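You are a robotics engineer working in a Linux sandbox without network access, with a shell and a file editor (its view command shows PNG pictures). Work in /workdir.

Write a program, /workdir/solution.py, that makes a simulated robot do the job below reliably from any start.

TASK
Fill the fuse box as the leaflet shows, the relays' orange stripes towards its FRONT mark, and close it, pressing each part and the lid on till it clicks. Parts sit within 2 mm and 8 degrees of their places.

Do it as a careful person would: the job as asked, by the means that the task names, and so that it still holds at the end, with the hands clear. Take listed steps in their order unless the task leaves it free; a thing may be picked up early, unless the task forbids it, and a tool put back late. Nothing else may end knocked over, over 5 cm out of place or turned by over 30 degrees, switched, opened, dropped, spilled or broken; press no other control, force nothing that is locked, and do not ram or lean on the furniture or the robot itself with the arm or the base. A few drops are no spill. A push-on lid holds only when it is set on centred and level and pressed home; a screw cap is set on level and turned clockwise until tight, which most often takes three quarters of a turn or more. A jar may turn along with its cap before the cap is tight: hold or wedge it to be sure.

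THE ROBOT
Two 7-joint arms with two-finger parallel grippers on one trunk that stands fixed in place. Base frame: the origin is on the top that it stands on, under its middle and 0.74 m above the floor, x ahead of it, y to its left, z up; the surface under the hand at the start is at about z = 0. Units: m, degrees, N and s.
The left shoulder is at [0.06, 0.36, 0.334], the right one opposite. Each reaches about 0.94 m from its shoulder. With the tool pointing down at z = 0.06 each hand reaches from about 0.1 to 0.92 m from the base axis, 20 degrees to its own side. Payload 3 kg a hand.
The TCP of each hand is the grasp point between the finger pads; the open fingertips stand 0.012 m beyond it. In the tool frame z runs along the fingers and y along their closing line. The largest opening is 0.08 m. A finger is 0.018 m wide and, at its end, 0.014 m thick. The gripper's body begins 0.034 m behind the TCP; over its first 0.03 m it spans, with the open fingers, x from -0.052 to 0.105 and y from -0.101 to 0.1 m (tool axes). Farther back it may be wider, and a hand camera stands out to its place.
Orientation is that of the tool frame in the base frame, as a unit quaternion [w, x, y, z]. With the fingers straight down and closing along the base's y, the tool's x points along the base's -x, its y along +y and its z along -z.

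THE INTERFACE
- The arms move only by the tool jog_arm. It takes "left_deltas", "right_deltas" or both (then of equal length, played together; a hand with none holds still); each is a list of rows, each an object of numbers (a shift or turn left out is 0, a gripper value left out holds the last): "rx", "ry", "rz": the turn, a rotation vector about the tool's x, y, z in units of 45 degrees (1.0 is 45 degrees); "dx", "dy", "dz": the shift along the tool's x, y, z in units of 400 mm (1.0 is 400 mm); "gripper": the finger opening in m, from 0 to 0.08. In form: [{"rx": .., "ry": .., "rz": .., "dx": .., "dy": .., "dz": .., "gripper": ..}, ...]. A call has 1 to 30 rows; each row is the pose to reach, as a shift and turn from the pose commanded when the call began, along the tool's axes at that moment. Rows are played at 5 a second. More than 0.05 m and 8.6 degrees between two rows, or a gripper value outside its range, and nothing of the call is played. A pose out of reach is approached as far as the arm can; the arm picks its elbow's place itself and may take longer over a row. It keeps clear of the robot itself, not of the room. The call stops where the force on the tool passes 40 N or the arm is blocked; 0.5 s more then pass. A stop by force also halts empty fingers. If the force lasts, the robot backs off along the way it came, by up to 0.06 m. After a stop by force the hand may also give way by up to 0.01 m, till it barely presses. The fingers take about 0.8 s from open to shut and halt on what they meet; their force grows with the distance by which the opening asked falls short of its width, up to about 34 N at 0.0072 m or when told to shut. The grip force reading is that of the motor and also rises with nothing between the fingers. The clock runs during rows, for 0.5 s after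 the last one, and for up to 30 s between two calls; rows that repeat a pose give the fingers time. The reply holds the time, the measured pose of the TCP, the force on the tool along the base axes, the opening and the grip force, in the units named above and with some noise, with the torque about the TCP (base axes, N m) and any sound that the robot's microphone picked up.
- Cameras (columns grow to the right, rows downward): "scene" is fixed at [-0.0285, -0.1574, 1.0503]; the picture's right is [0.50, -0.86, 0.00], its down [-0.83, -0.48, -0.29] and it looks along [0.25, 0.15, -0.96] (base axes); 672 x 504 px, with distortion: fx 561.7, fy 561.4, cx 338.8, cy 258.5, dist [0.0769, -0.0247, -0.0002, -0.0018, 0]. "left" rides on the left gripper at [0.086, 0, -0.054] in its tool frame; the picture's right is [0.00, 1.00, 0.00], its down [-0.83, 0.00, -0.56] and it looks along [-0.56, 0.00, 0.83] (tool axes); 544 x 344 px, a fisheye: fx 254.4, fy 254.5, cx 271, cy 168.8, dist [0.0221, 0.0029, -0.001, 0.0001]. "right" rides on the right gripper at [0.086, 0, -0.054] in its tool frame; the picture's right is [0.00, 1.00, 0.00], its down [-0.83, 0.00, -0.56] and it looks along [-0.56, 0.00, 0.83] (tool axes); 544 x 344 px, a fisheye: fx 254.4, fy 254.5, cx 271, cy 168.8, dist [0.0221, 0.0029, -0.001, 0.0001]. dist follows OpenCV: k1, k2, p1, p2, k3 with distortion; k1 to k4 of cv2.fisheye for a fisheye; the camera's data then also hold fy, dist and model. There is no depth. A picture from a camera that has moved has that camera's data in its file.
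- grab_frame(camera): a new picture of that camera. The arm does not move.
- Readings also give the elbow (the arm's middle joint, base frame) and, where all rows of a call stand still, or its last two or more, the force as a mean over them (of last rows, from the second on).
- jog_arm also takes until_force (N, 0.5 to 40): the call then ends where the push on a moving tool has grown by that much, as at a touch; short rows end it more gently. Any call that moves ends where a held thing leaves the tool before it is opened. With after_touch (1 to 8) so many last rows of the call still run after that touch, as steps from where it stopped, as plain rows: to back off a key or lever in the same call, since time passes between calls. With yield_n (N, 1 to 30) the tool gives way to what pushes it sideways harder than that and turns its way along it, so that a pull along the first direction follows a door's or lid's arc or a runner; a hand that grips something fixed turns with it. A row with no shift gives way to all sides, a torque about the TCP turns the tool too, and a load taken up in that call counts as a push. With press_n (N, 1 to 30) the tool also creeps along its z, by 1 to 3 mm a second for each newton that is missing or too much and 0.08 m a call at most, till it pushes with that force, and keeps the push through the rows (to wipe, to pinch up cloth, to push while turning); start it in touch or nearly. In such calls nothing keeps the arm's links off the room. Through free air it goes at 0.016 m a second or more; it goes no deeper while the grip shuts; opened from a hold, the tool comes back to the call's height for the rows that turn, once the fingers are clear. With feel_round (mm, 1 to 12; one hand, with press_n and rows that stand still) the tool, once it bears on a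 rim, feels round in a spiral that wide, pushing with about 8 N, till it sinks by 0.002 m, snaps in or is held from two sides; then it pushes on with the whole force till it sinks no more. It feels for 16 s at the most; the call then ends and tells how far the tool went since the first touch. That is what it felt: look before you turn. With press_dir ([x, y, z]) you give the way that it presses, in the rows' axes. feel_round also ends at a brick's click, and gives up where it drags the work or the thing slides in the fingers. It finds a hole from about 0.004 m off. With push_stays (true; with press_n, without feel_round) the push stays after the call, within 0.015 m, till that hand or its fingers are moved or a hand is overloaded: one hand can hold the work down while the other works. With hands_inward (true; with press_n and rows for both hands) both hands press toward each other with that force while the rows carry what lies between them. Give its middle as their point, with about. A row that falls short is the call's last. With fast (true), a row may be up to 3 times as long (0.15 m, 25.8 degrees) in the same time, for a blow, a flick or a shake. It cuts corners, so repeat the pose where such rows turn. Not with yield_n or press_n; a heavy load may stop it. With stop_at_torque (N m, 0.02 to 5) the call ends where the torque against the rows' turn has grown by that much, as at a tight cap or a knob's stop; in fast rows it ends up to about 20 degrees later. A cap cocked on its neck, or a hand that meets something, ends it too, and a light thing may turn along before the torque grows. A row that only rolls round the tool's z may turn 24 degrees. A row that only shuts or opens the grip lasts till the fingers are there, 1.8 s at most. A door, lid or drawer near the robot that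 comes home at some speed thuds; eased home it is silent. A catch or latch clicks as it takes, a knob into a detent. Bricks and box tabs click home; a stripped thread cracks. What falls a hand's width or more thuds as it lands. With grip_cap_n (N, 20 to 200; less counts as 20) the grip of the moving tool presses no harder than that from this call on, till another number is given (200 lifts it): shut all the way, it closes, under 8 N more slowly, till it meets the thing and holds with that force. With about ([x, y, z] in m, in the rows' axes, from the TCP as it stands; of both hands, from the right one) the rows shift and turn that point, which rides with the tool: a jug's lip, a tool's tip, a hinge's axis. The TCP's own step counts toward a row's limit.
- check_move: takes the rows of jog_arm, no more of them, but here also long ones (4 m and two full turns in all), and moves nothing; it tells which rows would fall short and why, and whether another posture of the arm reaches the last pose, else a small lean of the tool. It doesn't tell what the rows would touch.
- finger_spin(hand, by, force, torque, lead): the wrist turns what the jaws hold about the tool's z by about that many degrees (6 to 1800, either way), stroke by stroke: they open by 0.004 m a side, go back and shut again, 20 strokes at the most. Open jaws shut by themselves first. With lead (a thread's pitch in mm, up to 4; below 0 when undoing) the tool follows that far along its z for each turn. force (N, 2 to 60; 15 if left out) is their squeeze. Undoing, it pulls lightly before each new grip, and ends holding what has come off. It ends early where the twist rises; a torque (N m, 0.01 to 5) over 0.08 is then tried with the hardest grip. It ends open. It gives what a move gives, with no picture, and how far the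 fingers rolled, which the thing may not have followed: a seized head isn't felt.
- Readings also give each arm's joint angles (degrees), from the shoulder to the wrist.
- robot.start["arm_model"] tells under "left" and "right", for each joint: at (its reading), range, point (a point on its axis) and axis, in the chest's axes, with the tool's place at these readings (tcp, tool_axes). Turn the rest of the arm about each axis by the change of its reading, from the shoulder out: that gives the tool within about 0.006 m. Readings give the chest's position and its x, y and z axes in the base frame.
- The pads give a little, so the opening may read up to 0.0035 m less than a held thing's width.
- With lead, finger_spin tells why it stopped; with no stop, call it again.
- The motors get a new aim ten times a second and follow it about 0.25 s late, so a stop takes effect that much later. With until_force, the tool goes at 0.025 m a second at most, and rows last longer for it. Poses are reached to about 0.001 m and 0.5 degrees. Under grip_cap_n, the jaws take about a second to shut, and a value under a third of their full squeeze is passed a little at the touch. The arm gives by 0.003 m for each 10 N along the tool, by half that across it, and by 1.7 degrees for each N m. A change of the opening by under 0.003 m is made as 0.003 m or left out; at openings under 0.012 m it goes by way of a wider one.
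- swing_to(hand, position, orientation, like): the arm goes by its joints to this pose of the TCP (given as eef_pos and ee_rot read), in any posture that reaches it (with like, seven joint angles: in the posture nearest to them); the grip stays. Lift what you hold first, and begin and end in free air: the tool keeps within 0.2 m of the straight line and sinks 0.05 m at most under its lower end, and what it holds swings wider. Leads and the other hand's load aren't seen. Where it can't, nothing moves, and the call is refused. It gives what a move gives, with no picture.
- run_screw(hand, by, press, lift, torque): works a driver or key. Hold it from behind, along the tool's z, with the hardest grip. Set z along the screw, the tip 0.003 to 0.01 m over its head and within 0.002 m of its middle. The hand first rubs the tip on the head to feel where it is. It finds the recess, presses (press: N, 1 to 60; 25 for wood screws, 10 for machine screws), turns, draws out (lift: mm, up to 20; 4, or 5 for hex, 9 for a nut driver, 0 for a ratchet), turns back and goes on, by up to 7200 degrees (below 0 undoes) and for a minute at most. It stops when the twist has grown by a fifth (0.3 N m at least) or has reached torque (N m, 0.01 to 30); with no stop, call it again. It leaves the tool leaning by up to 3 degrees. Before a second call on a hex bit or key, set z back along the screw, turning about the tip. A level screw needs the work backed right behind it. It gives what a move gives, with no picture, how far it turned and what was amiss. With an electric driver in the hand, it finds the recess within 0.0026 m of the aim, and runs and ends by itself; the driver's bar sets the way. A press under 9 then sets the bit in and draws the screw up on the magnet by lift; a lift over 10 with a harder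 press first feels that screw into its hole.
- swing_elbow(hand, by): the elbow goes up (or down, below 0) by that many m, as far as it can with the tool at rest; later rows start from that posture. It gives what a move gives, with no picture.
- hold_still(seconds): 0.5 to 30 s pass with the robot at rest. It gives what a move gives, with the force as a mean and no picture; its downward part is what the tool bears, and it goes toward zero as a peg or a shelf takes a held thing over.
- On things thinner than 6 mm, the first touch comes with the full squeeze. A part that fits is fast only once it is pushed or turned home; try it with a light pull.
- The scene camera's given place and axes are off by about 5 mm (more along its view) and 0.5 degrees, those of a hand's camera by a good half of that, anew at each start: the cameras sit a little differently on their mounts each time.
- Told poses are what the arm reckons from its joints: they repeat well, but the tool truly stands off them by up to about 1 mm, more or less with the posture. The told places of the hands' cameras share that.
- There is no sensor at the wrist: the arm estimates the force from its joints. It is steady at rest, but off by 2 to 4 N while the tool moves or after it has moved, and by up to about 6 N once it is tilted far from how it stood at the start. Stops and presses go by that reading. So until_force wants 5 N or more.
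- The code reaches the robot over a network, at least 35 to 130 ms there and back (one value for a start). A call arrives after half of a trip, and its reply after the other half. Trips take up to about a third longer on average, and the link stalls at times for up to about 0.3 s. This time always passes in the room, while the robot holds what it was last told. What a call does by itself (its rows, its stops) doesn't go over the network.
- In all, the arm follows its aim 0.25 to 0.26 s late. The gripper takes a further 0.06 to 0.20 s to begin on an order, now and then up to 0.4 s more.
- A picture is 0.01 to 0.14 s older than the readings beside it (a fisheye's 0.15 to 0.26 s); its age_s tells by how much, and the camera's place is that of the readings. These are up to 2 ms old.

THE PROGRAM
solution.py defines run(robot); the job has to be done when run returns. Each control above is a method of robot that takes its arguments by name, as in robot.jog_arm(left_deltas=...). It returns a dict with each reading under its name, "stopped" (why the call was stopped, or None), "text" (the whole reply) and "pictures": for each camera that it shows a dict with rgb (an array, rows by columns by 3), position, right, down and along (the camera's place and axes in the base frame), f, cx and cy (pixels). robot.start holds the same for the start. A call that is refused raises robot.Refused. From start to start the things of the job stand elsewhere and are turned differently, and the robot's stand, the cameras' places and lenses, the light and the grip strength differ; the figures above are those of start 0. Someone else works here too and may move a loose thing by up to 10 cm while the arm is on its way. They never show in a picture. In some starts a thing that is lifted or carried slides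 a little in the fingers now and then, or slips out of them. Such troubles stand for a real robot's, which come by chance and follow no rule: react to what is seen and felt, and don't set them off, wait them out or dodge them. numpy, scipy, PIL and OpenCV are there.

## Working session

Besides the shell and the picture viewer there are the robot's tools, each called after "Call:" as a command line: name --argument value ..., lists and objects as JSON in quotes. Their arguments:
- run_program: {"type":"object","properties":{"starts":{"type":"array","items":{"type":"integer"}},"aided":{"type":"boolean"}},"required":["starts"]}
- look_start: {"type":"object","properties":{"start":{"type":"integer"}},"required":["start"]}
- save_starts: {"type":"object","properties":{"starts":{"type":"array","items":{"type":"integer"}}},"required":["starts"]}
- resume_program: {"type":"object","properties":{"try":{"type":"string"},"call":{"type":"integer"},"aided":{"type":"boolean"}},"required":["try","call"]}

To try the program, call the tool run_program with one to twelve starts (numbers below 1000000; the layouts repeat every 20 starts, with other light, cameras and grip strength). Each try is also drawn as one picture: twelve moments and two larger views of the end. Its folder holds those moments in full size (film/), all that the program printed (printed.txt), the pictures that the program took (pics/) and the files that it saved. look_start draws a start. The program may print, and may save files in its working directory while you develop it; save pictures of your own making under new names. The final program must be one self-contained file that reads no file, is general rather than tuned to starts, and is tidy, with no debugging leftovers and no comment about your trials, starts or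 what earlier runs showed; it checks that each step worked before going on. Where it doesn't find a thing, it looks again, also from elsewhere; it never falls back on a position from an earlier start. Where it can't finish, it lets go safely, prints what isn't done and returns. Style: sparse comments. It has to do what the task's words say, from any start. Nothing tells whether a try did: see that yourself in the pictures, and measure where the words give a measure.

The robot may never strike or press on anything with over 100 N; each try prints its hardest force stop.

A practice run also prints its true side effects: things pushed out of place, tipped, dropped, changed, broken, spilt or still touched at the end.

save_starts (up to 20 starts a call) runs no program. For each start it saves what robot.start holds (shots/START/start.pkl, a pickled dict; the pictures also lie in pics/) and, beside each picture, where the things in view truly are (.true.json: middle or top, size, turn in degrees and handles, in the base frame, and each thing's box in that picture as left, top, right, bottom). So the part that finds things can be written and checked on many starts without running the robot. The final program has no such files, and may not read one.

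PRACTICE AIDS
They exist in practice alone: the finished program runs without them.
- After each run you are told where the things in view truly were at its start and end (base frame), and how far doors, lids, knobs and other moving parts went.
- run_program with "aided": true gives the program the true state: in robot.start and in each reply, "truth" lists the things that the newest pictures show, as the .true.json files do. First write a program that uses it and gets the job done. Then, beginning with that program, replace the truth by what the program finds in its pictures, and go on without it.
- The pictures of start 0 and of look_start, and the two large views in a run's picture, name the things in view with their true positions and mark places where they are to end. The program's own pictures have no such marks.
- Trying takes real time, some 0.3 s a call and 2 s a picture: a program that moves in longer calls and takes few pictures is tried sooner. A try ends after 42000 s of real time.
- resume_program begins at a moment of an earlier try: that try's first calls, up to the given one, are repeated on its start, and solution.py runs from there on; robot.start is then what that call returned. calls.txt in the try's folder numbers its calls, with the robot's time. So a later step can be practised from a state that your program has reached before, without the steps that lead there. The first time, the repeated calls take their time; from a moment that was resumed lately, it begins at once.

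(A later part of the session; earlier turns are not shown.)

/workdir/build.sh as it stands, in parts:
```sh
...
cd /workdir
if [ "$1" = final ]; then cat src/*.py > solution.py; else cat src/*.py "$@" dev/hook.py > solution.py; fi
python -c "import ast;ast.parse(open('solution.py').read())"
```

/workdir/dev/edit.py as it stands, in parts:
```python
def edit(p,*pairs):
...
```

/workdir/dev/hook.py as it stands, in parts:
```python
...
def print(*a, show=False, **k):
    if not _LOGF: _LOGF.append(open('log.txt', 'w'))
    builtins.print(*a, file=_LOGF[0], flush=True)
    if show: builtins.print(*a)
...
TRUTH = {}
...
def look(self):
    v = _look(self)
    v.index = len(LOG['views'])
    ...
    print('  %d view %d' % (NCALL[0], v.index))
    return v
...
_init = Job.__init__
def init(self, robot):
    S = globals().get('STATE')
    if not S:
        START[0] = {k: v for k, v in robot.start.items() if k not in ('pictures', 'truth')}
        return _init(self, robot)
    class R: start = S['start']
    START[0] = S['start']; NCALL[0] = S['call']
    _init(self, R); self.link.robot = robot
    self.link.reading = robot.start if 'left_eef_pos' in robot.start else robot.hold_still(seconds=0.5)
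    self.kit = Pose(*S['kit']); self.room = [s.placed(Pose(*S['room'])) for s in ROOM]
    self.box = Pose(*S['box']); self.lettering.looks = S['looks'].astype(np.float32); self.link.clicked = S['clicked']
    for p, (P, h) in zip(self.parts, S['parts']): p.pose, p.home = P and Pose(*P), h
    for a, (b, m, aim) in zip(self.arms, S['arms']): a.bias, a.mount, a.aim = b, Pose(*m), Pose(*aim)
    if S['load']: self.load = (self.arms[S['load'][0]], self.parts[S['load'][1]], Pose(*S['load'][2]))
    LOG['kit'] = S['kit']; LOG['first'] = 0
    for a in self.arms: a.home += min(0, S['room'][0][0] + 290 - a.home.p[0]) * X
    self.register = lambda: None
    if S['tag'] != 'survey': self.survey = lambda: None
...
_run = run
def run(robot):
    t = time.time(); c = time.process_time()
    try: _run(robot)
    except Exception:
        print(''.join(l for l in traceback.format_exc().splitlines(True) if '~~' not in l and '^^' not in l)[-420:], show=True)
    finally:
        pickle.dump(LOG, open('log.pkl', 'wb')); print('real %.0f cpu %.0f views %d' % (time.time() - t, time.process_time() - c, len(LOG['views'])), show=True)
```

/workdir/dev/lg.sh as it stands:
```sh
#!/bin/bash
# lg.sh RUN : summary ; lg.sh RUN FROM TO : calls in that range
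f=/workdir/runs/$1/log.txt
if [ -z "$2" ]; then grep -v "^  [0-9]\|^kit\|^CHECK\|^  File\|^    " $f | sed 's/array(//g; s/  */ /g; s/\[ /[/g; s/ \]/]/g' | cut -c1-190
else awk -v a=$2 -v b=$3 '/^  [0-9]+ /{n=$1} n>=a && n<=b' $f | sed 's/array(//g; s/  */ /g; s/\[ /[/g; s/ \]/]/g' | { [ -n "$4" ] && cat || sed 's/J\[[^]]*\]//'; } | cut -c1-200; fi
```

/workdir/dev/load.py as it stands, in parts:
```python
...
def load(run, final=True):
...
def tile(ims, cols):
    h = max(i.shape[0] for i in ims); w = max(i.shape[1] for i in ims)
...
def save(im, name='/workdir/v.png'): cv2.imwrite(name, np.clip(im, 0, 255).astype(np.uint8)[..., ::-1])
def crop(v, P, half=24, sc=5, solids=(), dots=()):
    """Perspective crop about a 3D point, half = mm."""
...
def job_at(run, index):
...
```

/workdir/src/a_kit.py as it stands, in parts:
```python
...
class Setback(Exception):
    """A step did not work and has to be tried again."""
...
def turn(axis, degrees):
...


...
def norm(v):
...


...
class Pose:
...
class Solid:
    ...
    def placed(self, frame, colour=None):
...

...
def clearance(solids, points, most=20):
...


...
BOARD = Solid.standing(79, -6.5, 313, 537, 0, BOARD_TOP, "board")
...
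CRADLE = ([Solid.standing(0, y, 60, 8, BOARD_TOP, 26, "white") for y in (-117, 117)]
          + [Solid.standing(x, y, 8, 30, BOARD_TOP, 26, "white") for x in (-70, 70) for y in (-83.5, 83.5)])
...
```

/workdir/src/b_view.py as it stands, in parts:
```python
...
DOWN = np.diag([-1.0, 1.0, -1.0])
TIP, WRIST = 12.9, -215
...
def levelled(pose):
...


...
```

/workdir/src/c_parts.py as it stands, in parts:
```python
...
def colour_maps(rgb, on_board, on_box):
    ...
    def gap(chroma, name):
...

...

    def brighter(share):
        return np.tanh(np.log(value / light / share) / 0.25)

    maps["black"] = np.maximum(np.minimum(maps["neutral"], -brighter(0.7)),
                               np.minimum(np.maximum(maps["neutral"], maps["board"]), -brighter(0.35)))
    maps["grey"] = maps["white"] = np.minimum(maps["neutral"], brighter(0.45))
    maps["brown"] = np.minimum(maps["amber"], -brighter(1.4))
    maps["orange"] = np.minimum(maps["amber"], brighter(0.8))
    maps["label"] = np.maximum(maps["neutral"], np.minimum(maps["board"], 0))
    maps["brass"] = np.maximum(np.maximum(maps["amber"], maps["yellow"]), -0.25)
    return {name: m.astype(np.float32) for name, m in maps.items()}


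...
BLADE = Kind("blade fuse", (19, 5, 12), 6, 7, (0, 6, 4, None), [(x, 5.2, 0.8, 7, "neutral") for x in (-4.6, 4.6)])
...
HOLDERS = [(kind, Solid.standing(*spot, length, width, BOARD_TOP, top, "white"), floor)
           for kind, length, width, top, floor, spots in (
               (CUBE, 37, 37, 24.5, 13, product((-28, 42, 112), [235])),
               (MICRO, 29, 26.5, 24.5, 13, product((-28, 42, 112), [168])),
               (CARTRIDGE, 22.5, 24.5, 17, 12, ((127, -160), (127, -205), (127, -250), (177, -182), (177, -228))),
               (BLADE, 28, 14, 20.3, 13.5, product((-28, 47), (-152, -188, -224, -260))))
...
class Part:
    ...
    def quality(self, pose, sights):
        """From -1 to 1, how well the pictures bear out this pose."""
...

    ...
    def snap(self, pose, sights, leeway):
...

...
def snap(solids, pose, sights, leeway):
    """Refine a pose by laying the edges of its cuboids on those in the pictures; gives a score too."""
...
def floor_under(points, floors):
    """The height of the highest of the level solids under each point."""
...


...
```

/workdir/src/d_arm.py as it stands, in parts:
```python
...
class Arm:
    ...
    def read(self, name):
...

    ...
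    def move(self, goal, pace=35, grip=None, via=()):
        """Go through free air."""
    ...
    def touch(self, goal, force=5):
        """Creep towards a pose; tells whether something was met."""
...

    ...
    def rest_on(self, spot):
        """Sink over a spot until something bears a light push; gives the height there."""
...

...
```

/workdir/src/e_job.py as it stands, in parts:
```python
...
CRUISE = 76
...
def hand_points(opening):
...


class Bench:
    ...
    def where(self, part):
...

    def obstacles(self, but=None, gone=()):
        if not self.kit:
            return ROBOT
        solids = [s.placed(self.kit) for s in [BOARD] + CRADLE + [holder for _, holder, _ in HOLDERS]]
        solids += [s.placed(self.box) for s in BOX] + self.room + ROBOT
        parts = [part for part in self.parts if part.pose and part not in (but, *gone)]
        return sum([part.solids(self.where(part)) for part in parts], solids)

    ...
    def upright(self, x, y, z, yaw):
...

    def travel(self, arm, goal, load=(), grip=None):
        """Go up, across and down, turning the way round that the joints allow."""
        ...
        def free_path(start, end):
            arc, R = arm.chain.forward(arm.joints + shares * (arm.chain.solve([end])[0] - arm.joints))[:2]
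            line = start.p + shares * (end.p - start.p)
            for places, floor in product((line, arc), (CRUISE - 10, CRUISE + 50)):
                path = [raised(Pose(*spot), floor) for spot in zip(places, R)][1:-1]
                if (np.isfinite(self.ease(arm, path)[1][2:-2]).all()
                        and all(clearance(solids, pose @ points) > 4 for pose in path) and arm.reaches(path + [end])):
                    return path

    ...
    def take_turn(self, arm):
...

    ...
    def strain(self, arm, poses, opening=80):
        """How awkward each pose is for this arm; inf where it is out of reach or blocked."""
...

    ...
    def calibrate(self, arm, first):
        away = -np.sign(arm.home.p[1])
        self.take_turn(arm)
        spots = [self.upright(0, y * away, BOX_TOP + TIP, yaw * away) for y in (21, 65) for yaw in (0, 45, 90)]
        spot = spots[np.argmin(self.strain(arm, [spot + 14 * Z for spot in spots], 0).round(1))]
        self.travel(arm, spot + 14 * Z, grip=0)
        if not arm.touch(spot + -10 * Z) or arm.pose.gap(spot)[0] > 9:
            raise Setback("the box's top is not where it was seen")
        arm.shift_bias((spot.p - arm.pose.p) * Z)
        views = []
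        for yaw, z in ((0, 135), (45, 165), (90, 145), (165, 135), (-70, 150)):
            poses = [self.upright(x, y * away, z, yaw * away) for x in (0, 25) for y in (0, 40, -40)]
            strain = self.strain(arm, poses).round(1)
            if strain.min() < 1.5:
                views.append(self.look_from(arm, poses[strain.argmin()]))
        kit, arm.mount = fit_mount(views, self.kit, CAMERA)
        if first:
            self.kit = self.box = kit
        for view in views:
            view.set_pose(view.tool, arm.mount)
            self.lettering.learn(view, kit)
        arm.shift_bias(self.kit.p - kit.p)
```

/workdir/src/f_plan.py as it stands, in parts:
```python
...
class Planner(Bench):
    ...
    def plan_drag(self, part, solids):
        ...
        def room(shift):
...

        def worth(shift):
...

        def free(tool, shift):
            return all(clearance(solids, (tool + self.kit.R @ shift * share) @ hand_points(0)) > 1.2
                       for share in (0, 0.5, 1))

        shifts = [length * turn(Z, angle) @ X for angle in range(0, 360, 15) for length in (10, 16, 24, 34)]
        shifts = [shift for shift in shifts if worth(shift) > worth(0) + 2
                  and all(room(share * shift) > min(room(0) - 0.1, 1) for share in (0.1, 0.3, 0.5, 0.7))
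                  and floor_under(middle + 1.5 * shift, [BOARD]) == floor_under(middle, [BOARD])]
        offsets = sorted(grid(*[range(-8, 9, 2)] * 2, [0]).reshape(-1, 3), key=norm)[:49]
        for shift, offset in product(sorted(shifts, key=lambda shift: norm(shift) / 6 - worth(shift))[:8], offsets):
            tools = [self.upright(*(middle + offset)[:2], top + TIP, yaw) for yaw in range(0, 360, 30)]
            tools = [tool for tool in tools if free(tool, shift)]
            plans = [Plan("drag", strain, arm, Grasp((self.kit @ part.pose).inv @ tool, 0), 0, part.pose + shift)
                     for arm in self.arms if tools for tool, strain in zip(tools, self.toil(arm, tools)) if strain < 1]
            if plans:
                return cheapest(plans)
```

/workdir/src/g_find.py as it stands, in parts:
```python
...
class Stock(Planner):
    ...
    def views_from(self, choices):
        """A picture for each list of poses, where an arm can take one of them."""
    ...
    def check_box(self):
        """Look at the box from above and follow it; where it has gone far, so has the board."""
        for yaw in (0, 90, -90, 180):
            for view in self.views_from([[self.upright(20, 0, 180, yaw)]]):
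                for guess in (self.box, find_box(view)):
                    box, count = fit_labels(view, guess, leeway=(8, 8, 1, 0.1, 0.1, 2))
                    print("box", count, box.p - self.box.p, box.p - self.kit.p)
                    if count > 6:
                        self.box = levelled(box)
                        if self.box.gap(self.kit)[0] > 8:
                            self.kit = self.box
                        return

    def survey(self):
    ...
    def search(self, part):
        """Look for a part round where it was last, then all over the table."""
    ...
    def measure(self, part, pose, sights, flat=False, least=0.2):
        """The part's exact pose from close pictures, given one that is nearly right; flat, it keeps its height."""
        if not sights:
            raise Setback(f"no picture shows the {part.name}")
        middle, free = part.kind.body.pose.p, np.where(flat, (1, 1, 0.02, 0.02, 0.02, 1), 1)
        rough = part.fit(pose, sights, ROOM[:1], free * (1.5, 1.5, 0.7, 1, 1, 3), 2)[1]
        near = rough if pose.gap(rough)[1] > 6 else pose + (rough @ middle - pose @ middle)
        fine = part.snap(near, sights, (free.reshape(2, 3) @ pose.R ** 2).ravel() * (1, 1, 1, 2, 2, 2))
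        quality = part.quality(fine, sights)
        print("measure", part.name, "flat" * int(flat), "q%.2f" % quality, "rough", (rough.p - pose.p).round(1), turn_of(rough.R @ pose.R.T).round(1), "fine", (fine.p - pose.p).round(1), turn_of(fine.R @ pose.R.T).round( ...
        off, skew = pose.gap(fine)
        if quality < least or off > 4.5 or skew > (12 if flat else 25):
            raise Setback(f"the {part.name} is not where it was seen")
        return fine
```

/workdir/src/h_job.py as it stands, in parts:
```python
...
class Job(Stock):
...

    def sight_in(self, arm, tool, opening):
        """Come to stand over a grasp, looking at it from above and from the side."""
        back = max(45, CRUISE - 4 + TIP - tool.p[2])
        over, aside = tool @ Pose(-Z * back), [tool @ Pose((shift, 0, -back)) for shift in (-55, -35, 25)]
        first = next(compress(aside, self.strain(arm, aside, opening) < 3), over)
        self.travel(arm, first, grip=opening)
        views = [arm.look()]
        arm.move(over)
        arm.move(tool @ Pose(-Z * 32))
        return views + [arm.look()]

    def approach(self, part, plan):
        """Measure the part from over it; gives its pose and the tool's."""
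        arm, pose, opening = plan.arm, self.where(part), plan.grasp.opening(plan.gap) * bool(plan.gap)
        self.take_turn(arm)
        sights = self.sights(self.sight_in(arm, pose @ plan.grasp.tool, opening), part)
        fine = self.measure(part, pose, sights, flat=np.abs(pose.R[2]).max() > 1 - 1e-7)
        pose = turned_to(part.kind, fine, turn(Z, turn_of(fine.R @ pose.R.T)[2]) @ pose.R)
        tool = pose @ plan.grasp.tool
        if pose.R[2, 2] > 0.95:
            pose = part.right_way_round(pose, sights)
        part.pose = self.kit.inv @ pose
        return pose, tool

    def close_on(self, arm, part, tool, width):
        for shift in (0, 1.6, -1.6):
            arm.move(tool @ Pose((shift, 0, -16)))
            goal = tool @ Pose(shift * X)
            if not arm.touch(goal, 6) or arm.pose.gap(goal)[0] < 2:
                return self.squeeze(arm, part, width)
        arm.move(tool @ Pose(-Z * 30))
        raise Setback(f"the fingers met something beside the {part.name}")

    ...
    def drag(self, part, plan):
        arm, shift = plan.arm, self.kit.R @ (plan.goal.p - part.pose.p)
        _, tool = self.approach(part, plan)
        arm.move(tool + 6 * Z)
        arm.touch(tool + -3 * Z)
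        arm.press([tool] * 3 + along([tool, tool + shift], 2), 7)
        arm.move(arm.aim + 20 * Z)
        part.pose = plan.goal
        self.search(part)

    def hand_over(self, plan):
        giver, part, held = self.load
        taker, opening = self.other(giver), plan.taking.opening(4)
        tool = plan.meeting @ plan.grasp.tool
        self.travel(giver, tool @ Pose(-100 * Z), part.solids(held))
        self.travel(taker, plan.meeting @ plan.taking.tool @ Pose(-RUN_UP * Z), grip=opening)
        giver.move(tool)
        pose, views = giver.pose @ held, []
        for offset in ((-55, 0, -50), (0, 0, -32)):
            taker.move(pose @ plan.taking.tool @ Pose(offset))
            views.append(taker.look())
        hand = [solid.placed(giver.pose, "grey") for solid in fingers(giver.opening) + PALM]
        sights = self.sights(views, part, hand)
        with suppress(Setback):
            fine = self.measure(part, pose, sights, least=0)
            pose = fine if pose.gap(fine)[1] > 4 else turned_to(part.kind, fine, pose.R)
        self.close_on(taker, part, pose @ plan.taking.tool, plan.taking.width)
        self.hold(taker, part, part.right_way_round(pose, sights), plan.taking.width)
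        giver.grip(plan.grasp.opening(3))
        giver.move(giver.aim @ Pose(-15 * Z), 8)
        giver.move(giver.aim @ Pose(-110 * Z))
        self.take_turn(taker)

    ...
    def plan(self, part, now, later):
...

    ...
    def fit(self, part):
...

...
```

View /workdir/v.png

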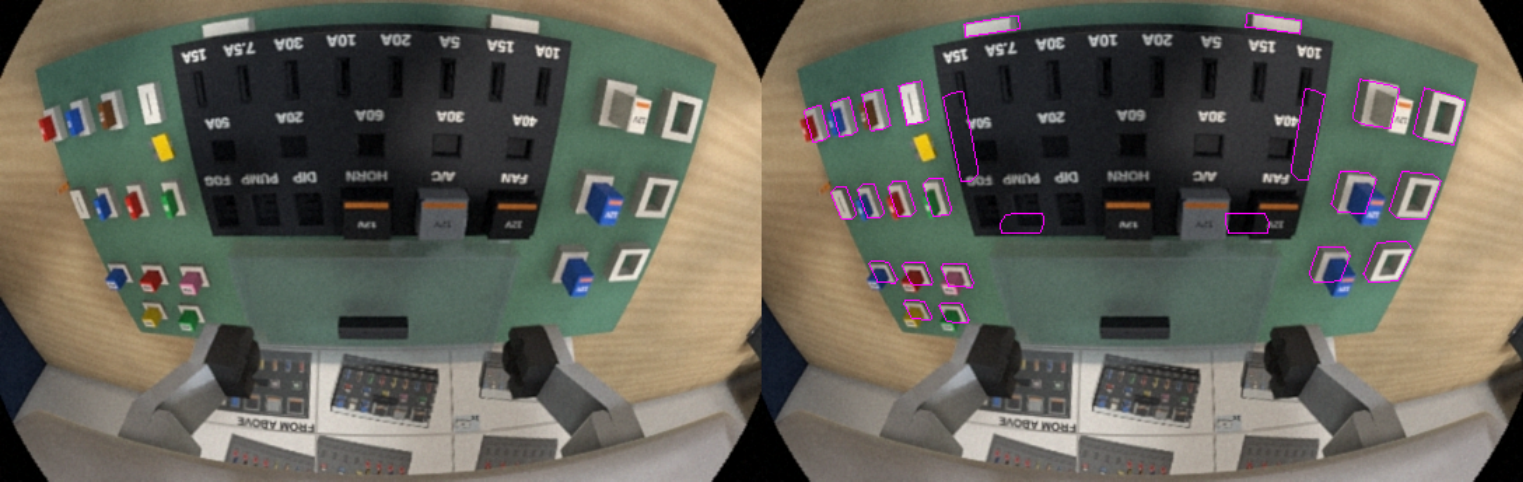

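```bash
cd /workdir && cat > dev/x.py <<'E'
exec(open('/workdir/dev/load.py').read())
run='032_start329'
L, vs = load(run)
lines = open('/workdir/runs/%s/log.txt' % run).read().split('\n')
i=[k for k,l in enumerate(lines) if l.startswith('regrip touch')][0]
n=int([x for x in lines[i:] if ' view ' in x][0].split()[-1])
ims=[]
for v in vs[n-1:n+2]:
    held=Pose((0,0,6.6), DOWN); P=v.tool @ np.array([0,0,16.])
    ims.append(crop(v,P,22,8,[s.placed(v.tool@held) for s in [BLADE.body]]))
fs=sorted(glob.glob('/workdir/runs/%s/film/*'%run)); print([os.path.basename(f) for f in fs][-4:])
save(tile(ims,3))
E
python dev/x.py; dev/lg.sh 032_start329 683 708 | cut -c1-110
```

```text
['08_762s.png', '09_892s.png', '10_1101s.png', '11_1235s.png']
 683 1177s l jog9 p[411.7 -9.1 66.1] r[0. 0.1 -89.4] F[0 -1 -1] w13.5  
CHECK 42 insert call 683
 684 1179s l jog6 p[411.4 -9.2 118.3] r[0. 0.1 -89.4] F[0 0 -2] w13.5  
 686 1182s l jog9 p[257.3 -10.7 117.6] r[-0.1 0.1 -90.2] F[2 0 -1] w13.5  
 687 1183s l jog2 p[257.1 -10.4 99.8] r[-0.1 0.1 -90.2] F[1 1 -1] w13.5  
 688 view 83
insert black lid left labels 23 [-0.36 0.25 -0.19] [1.22 -0.77 -0.19] [0.01 0.03 -0.24]
slide 1.7
 689 1185s l jog2 p[257.3 -10.7 96.1] r[-0.1 0.1 -90.2] F[0 0 -1] w13.5  
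 690 1187s l jog7 p[256.8 -9.8 86.4] r[-0.1 -0. -90.] F[-1 2 4] w13.5  
 691 1188s l jog4 p[257. -9.9 86.3] r[-0.1 -0. -90.] F[-3 5 7] w13.5  
offer (0, 0) -0.1
 692 1190s l jog6 p[256.9 -10. 86.] r[-0.1 -0. -90.] F[-2 5 19] w13.5  
pressed -0.4 False
 693 1192s l jog7 p[257.1 -10.4 103.9] r[-0.1 -0. -90.] F[1 -1 0] w20.7  ['heard: snap']
 694 1194s l jog2 p[257.1 -10.4 103.8] r[-0.1 -0. -90.] F[2 -1 0] w0.0  
 695 1195s l jog2 p[257.1 -10.4 103.8] r[-0.1 -0. -90.] F[1 -1 0] w0.0  
 696 1197s l jog7 p[257. -10.3 97.3] r[-0.1 -0. -90.] F[-1 3 9] w0.0  
 697 1199s l jog6 p[256.9 -10.2 97.3] r[-0.1 -0.3 -90.] F[-2 5 29] w0.0  
 698 1202s l jog15 p[257. -10.3 97.3] r[-0.1 -0.1 -90.] F[-2 4 19] w0.0  
 699 1204s l jog6 p[257. -10.3 97.3] r[-0.1 -0.3 -90.] F[-1 4 26] w0.0  
 700 1208s l jog15 p[257. -10.3 97.3] r[-0.1 -0.1 -90.] F[-2 5 22] w0.0  
 701 1210s l jog6 p[257. -10.3 97.3] r[-0.1 -0.3 -90.] F[-2 5 29] w0.0  
 702 1213s l jog15 p[257.1 -10.4 97.3] r[-0.1 -0.1 -90.] F[-3 4 22] w0.0  
 703 1216s l jog8 p[257.1 -10.3 97.3] r[-0.1 -0.4 -90.] F[-2 4 33] w0.0  
 704 1219s l jog15 p[257.1 -10.4 97.3] r[-0.1 -0.3 -90.] F[-1 2 20] w0.0  
 705 1222s l jog8 p[257.1 -10.4 97.3] r[-0.1 -0.4 -90.] F[-2 5 36] w0.0  
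RESULT black lid left f1.4 t1.4* t1.4* t1.4* t1.4* t1.4* e1.4 HOME
 706 1222s l jog2 p[257.1 -10.1 109.3] r[-0.1 -0. -90.] F[0 -1 1] w0.0  
 708 1225s l jog10 p[356.9 121.7 223.1] r[-0.1 -0.2 -58.] F[0 -1 0] w0.0  
```

View /workdir/v.png

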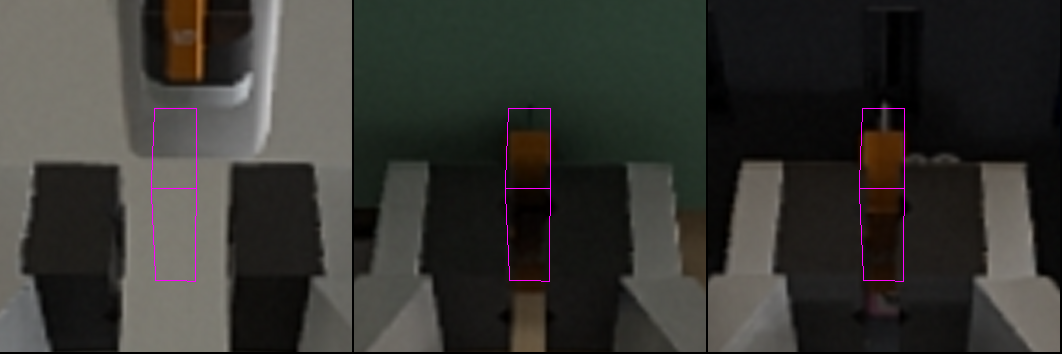

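```bash
cd /workdir && cat > dev/e1.py <<'E'
from edit import edit
edit('src/c_parts.py', ("""np.minimum(maps["amber"], brighter(0.8))""", """np.minimum(maps["amber"], np.maximum(brighter(0.8), 0.4))"""))
edit('src/e_job.py',
("""            for places, floor in product((line, arc), (CRUISE - 10, CRUISE + 50)):""",
 """            # On a long straight way the hand passes near its shoulder, and the elbow leans far back.
            ways = (arc, line) if start.gap(end)[0] > 280 else (line, arc)
            for places, floor in product(ways, (CRUISE - 10, CRUISE + 50)):"""),
("        solids = [s.placed(self.kit) for s in [BOARD] + CRADLE + [holder for _, holder, _ in HOLDERS]]",
 "        solids = [s.placed(self.kit) for s in [BOARD] + FITTINGS]"))
edit('src/c_parts.py', ("""           for spot in spots]
""", """           for spot in spots]
FITTINGS = CRADLE + [holder for _, holder, _ in HOLDERS]
"""))
edit('src/g_find.py',
("Look at the box from above and follow it; where it has gone far, so has the board.", "Look from above for where the box and the board are now."),
("""                        if self.box.gap(self.kit)[0] > 8:
                            self.kit = self.box
                        return
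""", """                        return self.follow_board(view)

    def follow_board(self, view):
        sights = self.sights([view], None)
        starts = [self.box] + [self.kit] * int(self.kit.gap(self.box)[0] < 4)
        fits = [snap(FITTINGS, start, sights, (2, 2, 0.02, 0.02, 0.02, 1)) for start in starts]
        print("board", [(round(s), (self.kit.inv @ k).p) for s, k in fits])
        self.kit = levelled(max(fits, key=lambda fit: fit[0])[1])
"""),
("off > 4.5 or", "off > 6 or"))
edit('src/f_plan.py',
(("        def free(tool, shift):", "        offsets = sorted("), """        def leeway(shift):
            return min(room(shift * share) for share in np.arange(3, norm(shift), 2) / norm(shift))

        def free(tool, shift):
            return all(clearance(solids, (tool + self.kit.R @ shift * share) @ hand_points(0)) > 1.5
                       for share in np.linspace(0, 1, 5))

        shifts = [length * turn(Z, angle) @ X for angle in range(0, 360, 15) for length in (10, 16, 24, 34)]
        shifts = [shift for shift in shifts if worth(shift) > worth(0) + 2 and leeway(shift) > min(room(0) - 0.1, 1)
                  and floor_under(middle + 1.5 * shift, [BOARD]) == floor_under(middle, [BOARD])]
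        shifts.sort(key=lambda shift: norm(shift) / 6 - worth(shift) - 4 * min(leeway(shift), 2.5))
"""),
("product(sorted(shifts, key=lambda shift: norm(shift) / 6 - worth(shift))[:8], offsets)", "product(shifts[:8], offsets)"))
edit('src/h_job.py',
(("    def sight_in(", "        fine = self.measure(part, pose, sights, flat=np"), """    def sight_in(self, arm, part, tool, opening):
        \"\"\"Come to stand over a grasp, looking at the part from the side and from above.\"\"\"
        back = max(45, CRUISE - 4 + TIP - tool.p[2])
        over, aside = tool @ Pose(-Z * back), [tool @ Pose((shift, 0, -back)) for shift in (-55, -35, 25)]
        self.travel(arm, next(compress(aside, self.strain(arm, aside, opening) < 3), over), grip=opening)
        sights = self.sights([arm.look()], part)
        if part.quality(self.where(part), sights) < -0.5:
            raise Setback(f"the {part.name} is not where it was seen")
        arm.move(over)
        arm.move(tool @ Pose(-Z * 32), 10)
        return sights + self.sights([arm.look()], part)

    def approach(self, part, plan):
        \"\"\"Measure the part from over it; gives its pose and the tool's.\"\"\"
        arm, pose, opening = plan.arm, self.where(part), plan.grasp.opening(plan.gap) * bool(plan.gap)
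        self.take_turn(arm)
        sights = self.sight_in(arm, part, pose @ plan.grasp.tool, opening)
        print("first %.2f" % part.quality(pose, sights[:1]))
"""),
("            arm.move(tool @ Pose((shift, 0, -16)))", "            arm.move(tool @ Pose((shift, 0, -16)), 8)"),
(("        arm.move(tool + 6 * Z)\n", "    def hand_over("), """        arm.move(tool + 16 * Z, 8)
        arm.touch(tool + -3 * Z)
        if arm.over(tool) < 2.5 and arm.rest_on(tool) < 2.5:
            arm.touch(arm.aim + shift, 7)
        part.pose += self.kit.R.T @ (arm.pose.p - tool.p) * (1, 1, 0)
        arm.move(arm.aim + 20 * Z)
        self.check_box()
        self.search(part)

"""))
edit('dev/hook.py', ("def init(self, robot):\n", "JOB = []\ndef init(self, robot):\n    JOB.append(self)\n"),
("    try: _run(robot)\n", """    try:
        _run(robot)
        j = JOB[0]
        if 'truth' in robot.start and j.lid.home:
            for yaw in (90, 60):
                if j.views_from([[j.upright(0, 180, 130, yaw)]]):
                    print('LID', [(e['centre'], e['tilt'], e.get('foot_top_z')) for e in TRUTH['last'] if 'lid' in e['name']], j.box.p, show=True)
                    break
"""))
E
python dev/e1.py && ./build.sh && cat > dev/x.py <<'E'
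exec(open('/workdir/dev/load.py').read())
for run in sys.argv[1:]:
    L, vs = load(run)
    lines = open('/workdir/runs/%s/log.txt' % run).read().split('\n'); out=[]
    for i,l in enumerate(lines):
        if not l.startswith('PLAN'): continue
        j=job_at(run,int(lines[i-1].split()[1]))
        nxt=[x for x in lines[i:] if ' view ' in x or x.startswith('SETBACK') or x.startswith('measure')]
        if 'view' not in nxt[0] or not nxt[2].startswith('measure'): continue
        v=vs[int(nxt[0].split()[-1])]
        name=' '.join(l.split()[1:-3]); cands=[p for p in j.parts if p.name==name and not p.home]
        q=max(p.quality(j.where(p),j.sights([v],p)) for p in cands)
        if q<0.2: out.append('%s %.2f(%s)'%(name[:10],q,re.search(r'q\S+',nxt[2])[0]))
    print(run,out)
E
python dev/x.py 032_start329 032_start336 031_start348 031_start362 032_start338; OMP_NUM_THREADS=1 timeout 300 python dev/plantest.py 18 | grep drag
```

```text
032_start329 ['green cart -0.29(q0.51)', 'yellow car 0.14(q0.54)', 'red cartri 0.19(q0.51)']
032_start336 ['grey cube  0.04(q0.45)', 'white micr 0.17(q0.59)']
031_start348 ['grey cube  -0.23(q0.46)', 'white micr 0.07(q0.61)', 'green cart -0.07(q0.41)', 'pink cartr 0.09(q0.43)', 'yellow car -0.02(q0.40)', 'blue cartr 0.15(q0.62)', 'red cartri -0.07(q0.39)', 'blue blade 0.00(q-0.30)', 'yellow bla 0.07(q0.66)', 'red blade  0.13(q0.53)', 'green blad -0.01(q0.51)', 'brown blad -0.01(q0.56)']
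031_start362 ['grey cube  -0.29(q0.45)', 'green cart -0.27(q0.41)', 'yellow car -0.06(q0.51)', 'blue cartr 0.14(q0.45)', 'red cartri 0.12(q0.50)']
032_start338 ['grey cube  -0.79(q0.33)', 'black cube 0.17(q0.70)', 'blue micro 0.12(q0.79)', 'white micr -0.79(q0.39)', 'blue micro 0.03(q0.80)', 'green cart 0.09(q0.76)', 'pink cartr -0.17(q0.50)', 'yellow car -0.02(q0.65)', 'blue cartr -0.13(q0.45)', 'red cartri -0.26(q0.38)', 'red blade  -0.15(q0.59)', 'blue blade -0.49(q0.69)', 'orange bla -0.73(q-0.83)']
18 yellow blade drag 0.0 l op12/0 gc0.00 yaw-90 tilt0 tip17.0 [23. -6.  0.] 34s
18 yellow blade drag 0.0 l op12/0 gc0.00 yaw-90 tilt0 tip17.0 [ -0. -34.   0.] 14s
```

```bash
cd /workdir && ls && wc -l src/*.py dev/*.py solution.py && cat build.sh
```

```text
build.sh
crop.py
dev
pics
runs
sheet.py
shots
solution.py
src
start0
t.py
t2.py
v.png
v1.png
v2.png
   162 src/a_kit.py
   204 src/b_view.py
   353 src/c_parts.py
   216 src/d_arm.py
   165 src/e_job.py
   228 src/f_plan.py
   125 src/g_find.py
   378 src/h_job.py
    60 dev/ba.py
    46 dev/ba2.py
    42 dev/base.py
    21 dev/brief.py
    16 dev/collect.py
    83 dev/e1.py
    65 dev/edge.py
     8 dev/edit.py
    30 dev/exp1.py
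    32 dev/exp2.py
    16 dev/exp3.py
    19 dev/exp4.py
    16 dev/exp5.py
    99 dev/hook.py
    35 dev/kin.py
    62 dev/load.py
    11 dev/loose.py
    14 dev/picks.py
    37 dev/plantest.py
    44 dev/ptest.py
     8 dev/resume.py
     9 dev/show.py
     4 dev/state.py
    16 dev/t1.py
    24 dev/t2.py
    14 dev/t3.py
    31 dev/vis.py
    14 dev/x.py
  1930 solution.py
  4637 total
#!/bin/bash
# build.sh [extra dev files...] : sources + extras + logging hook ; build.sh final : sources only
cd /workdir
if [ "$1" = final ]; then cat src/*.py > solution.py; else cat src/*.py "$@" dev/hook.py > solution.py; fi
python -c "import ast;ast.parse(open('solution.py').read())"
```

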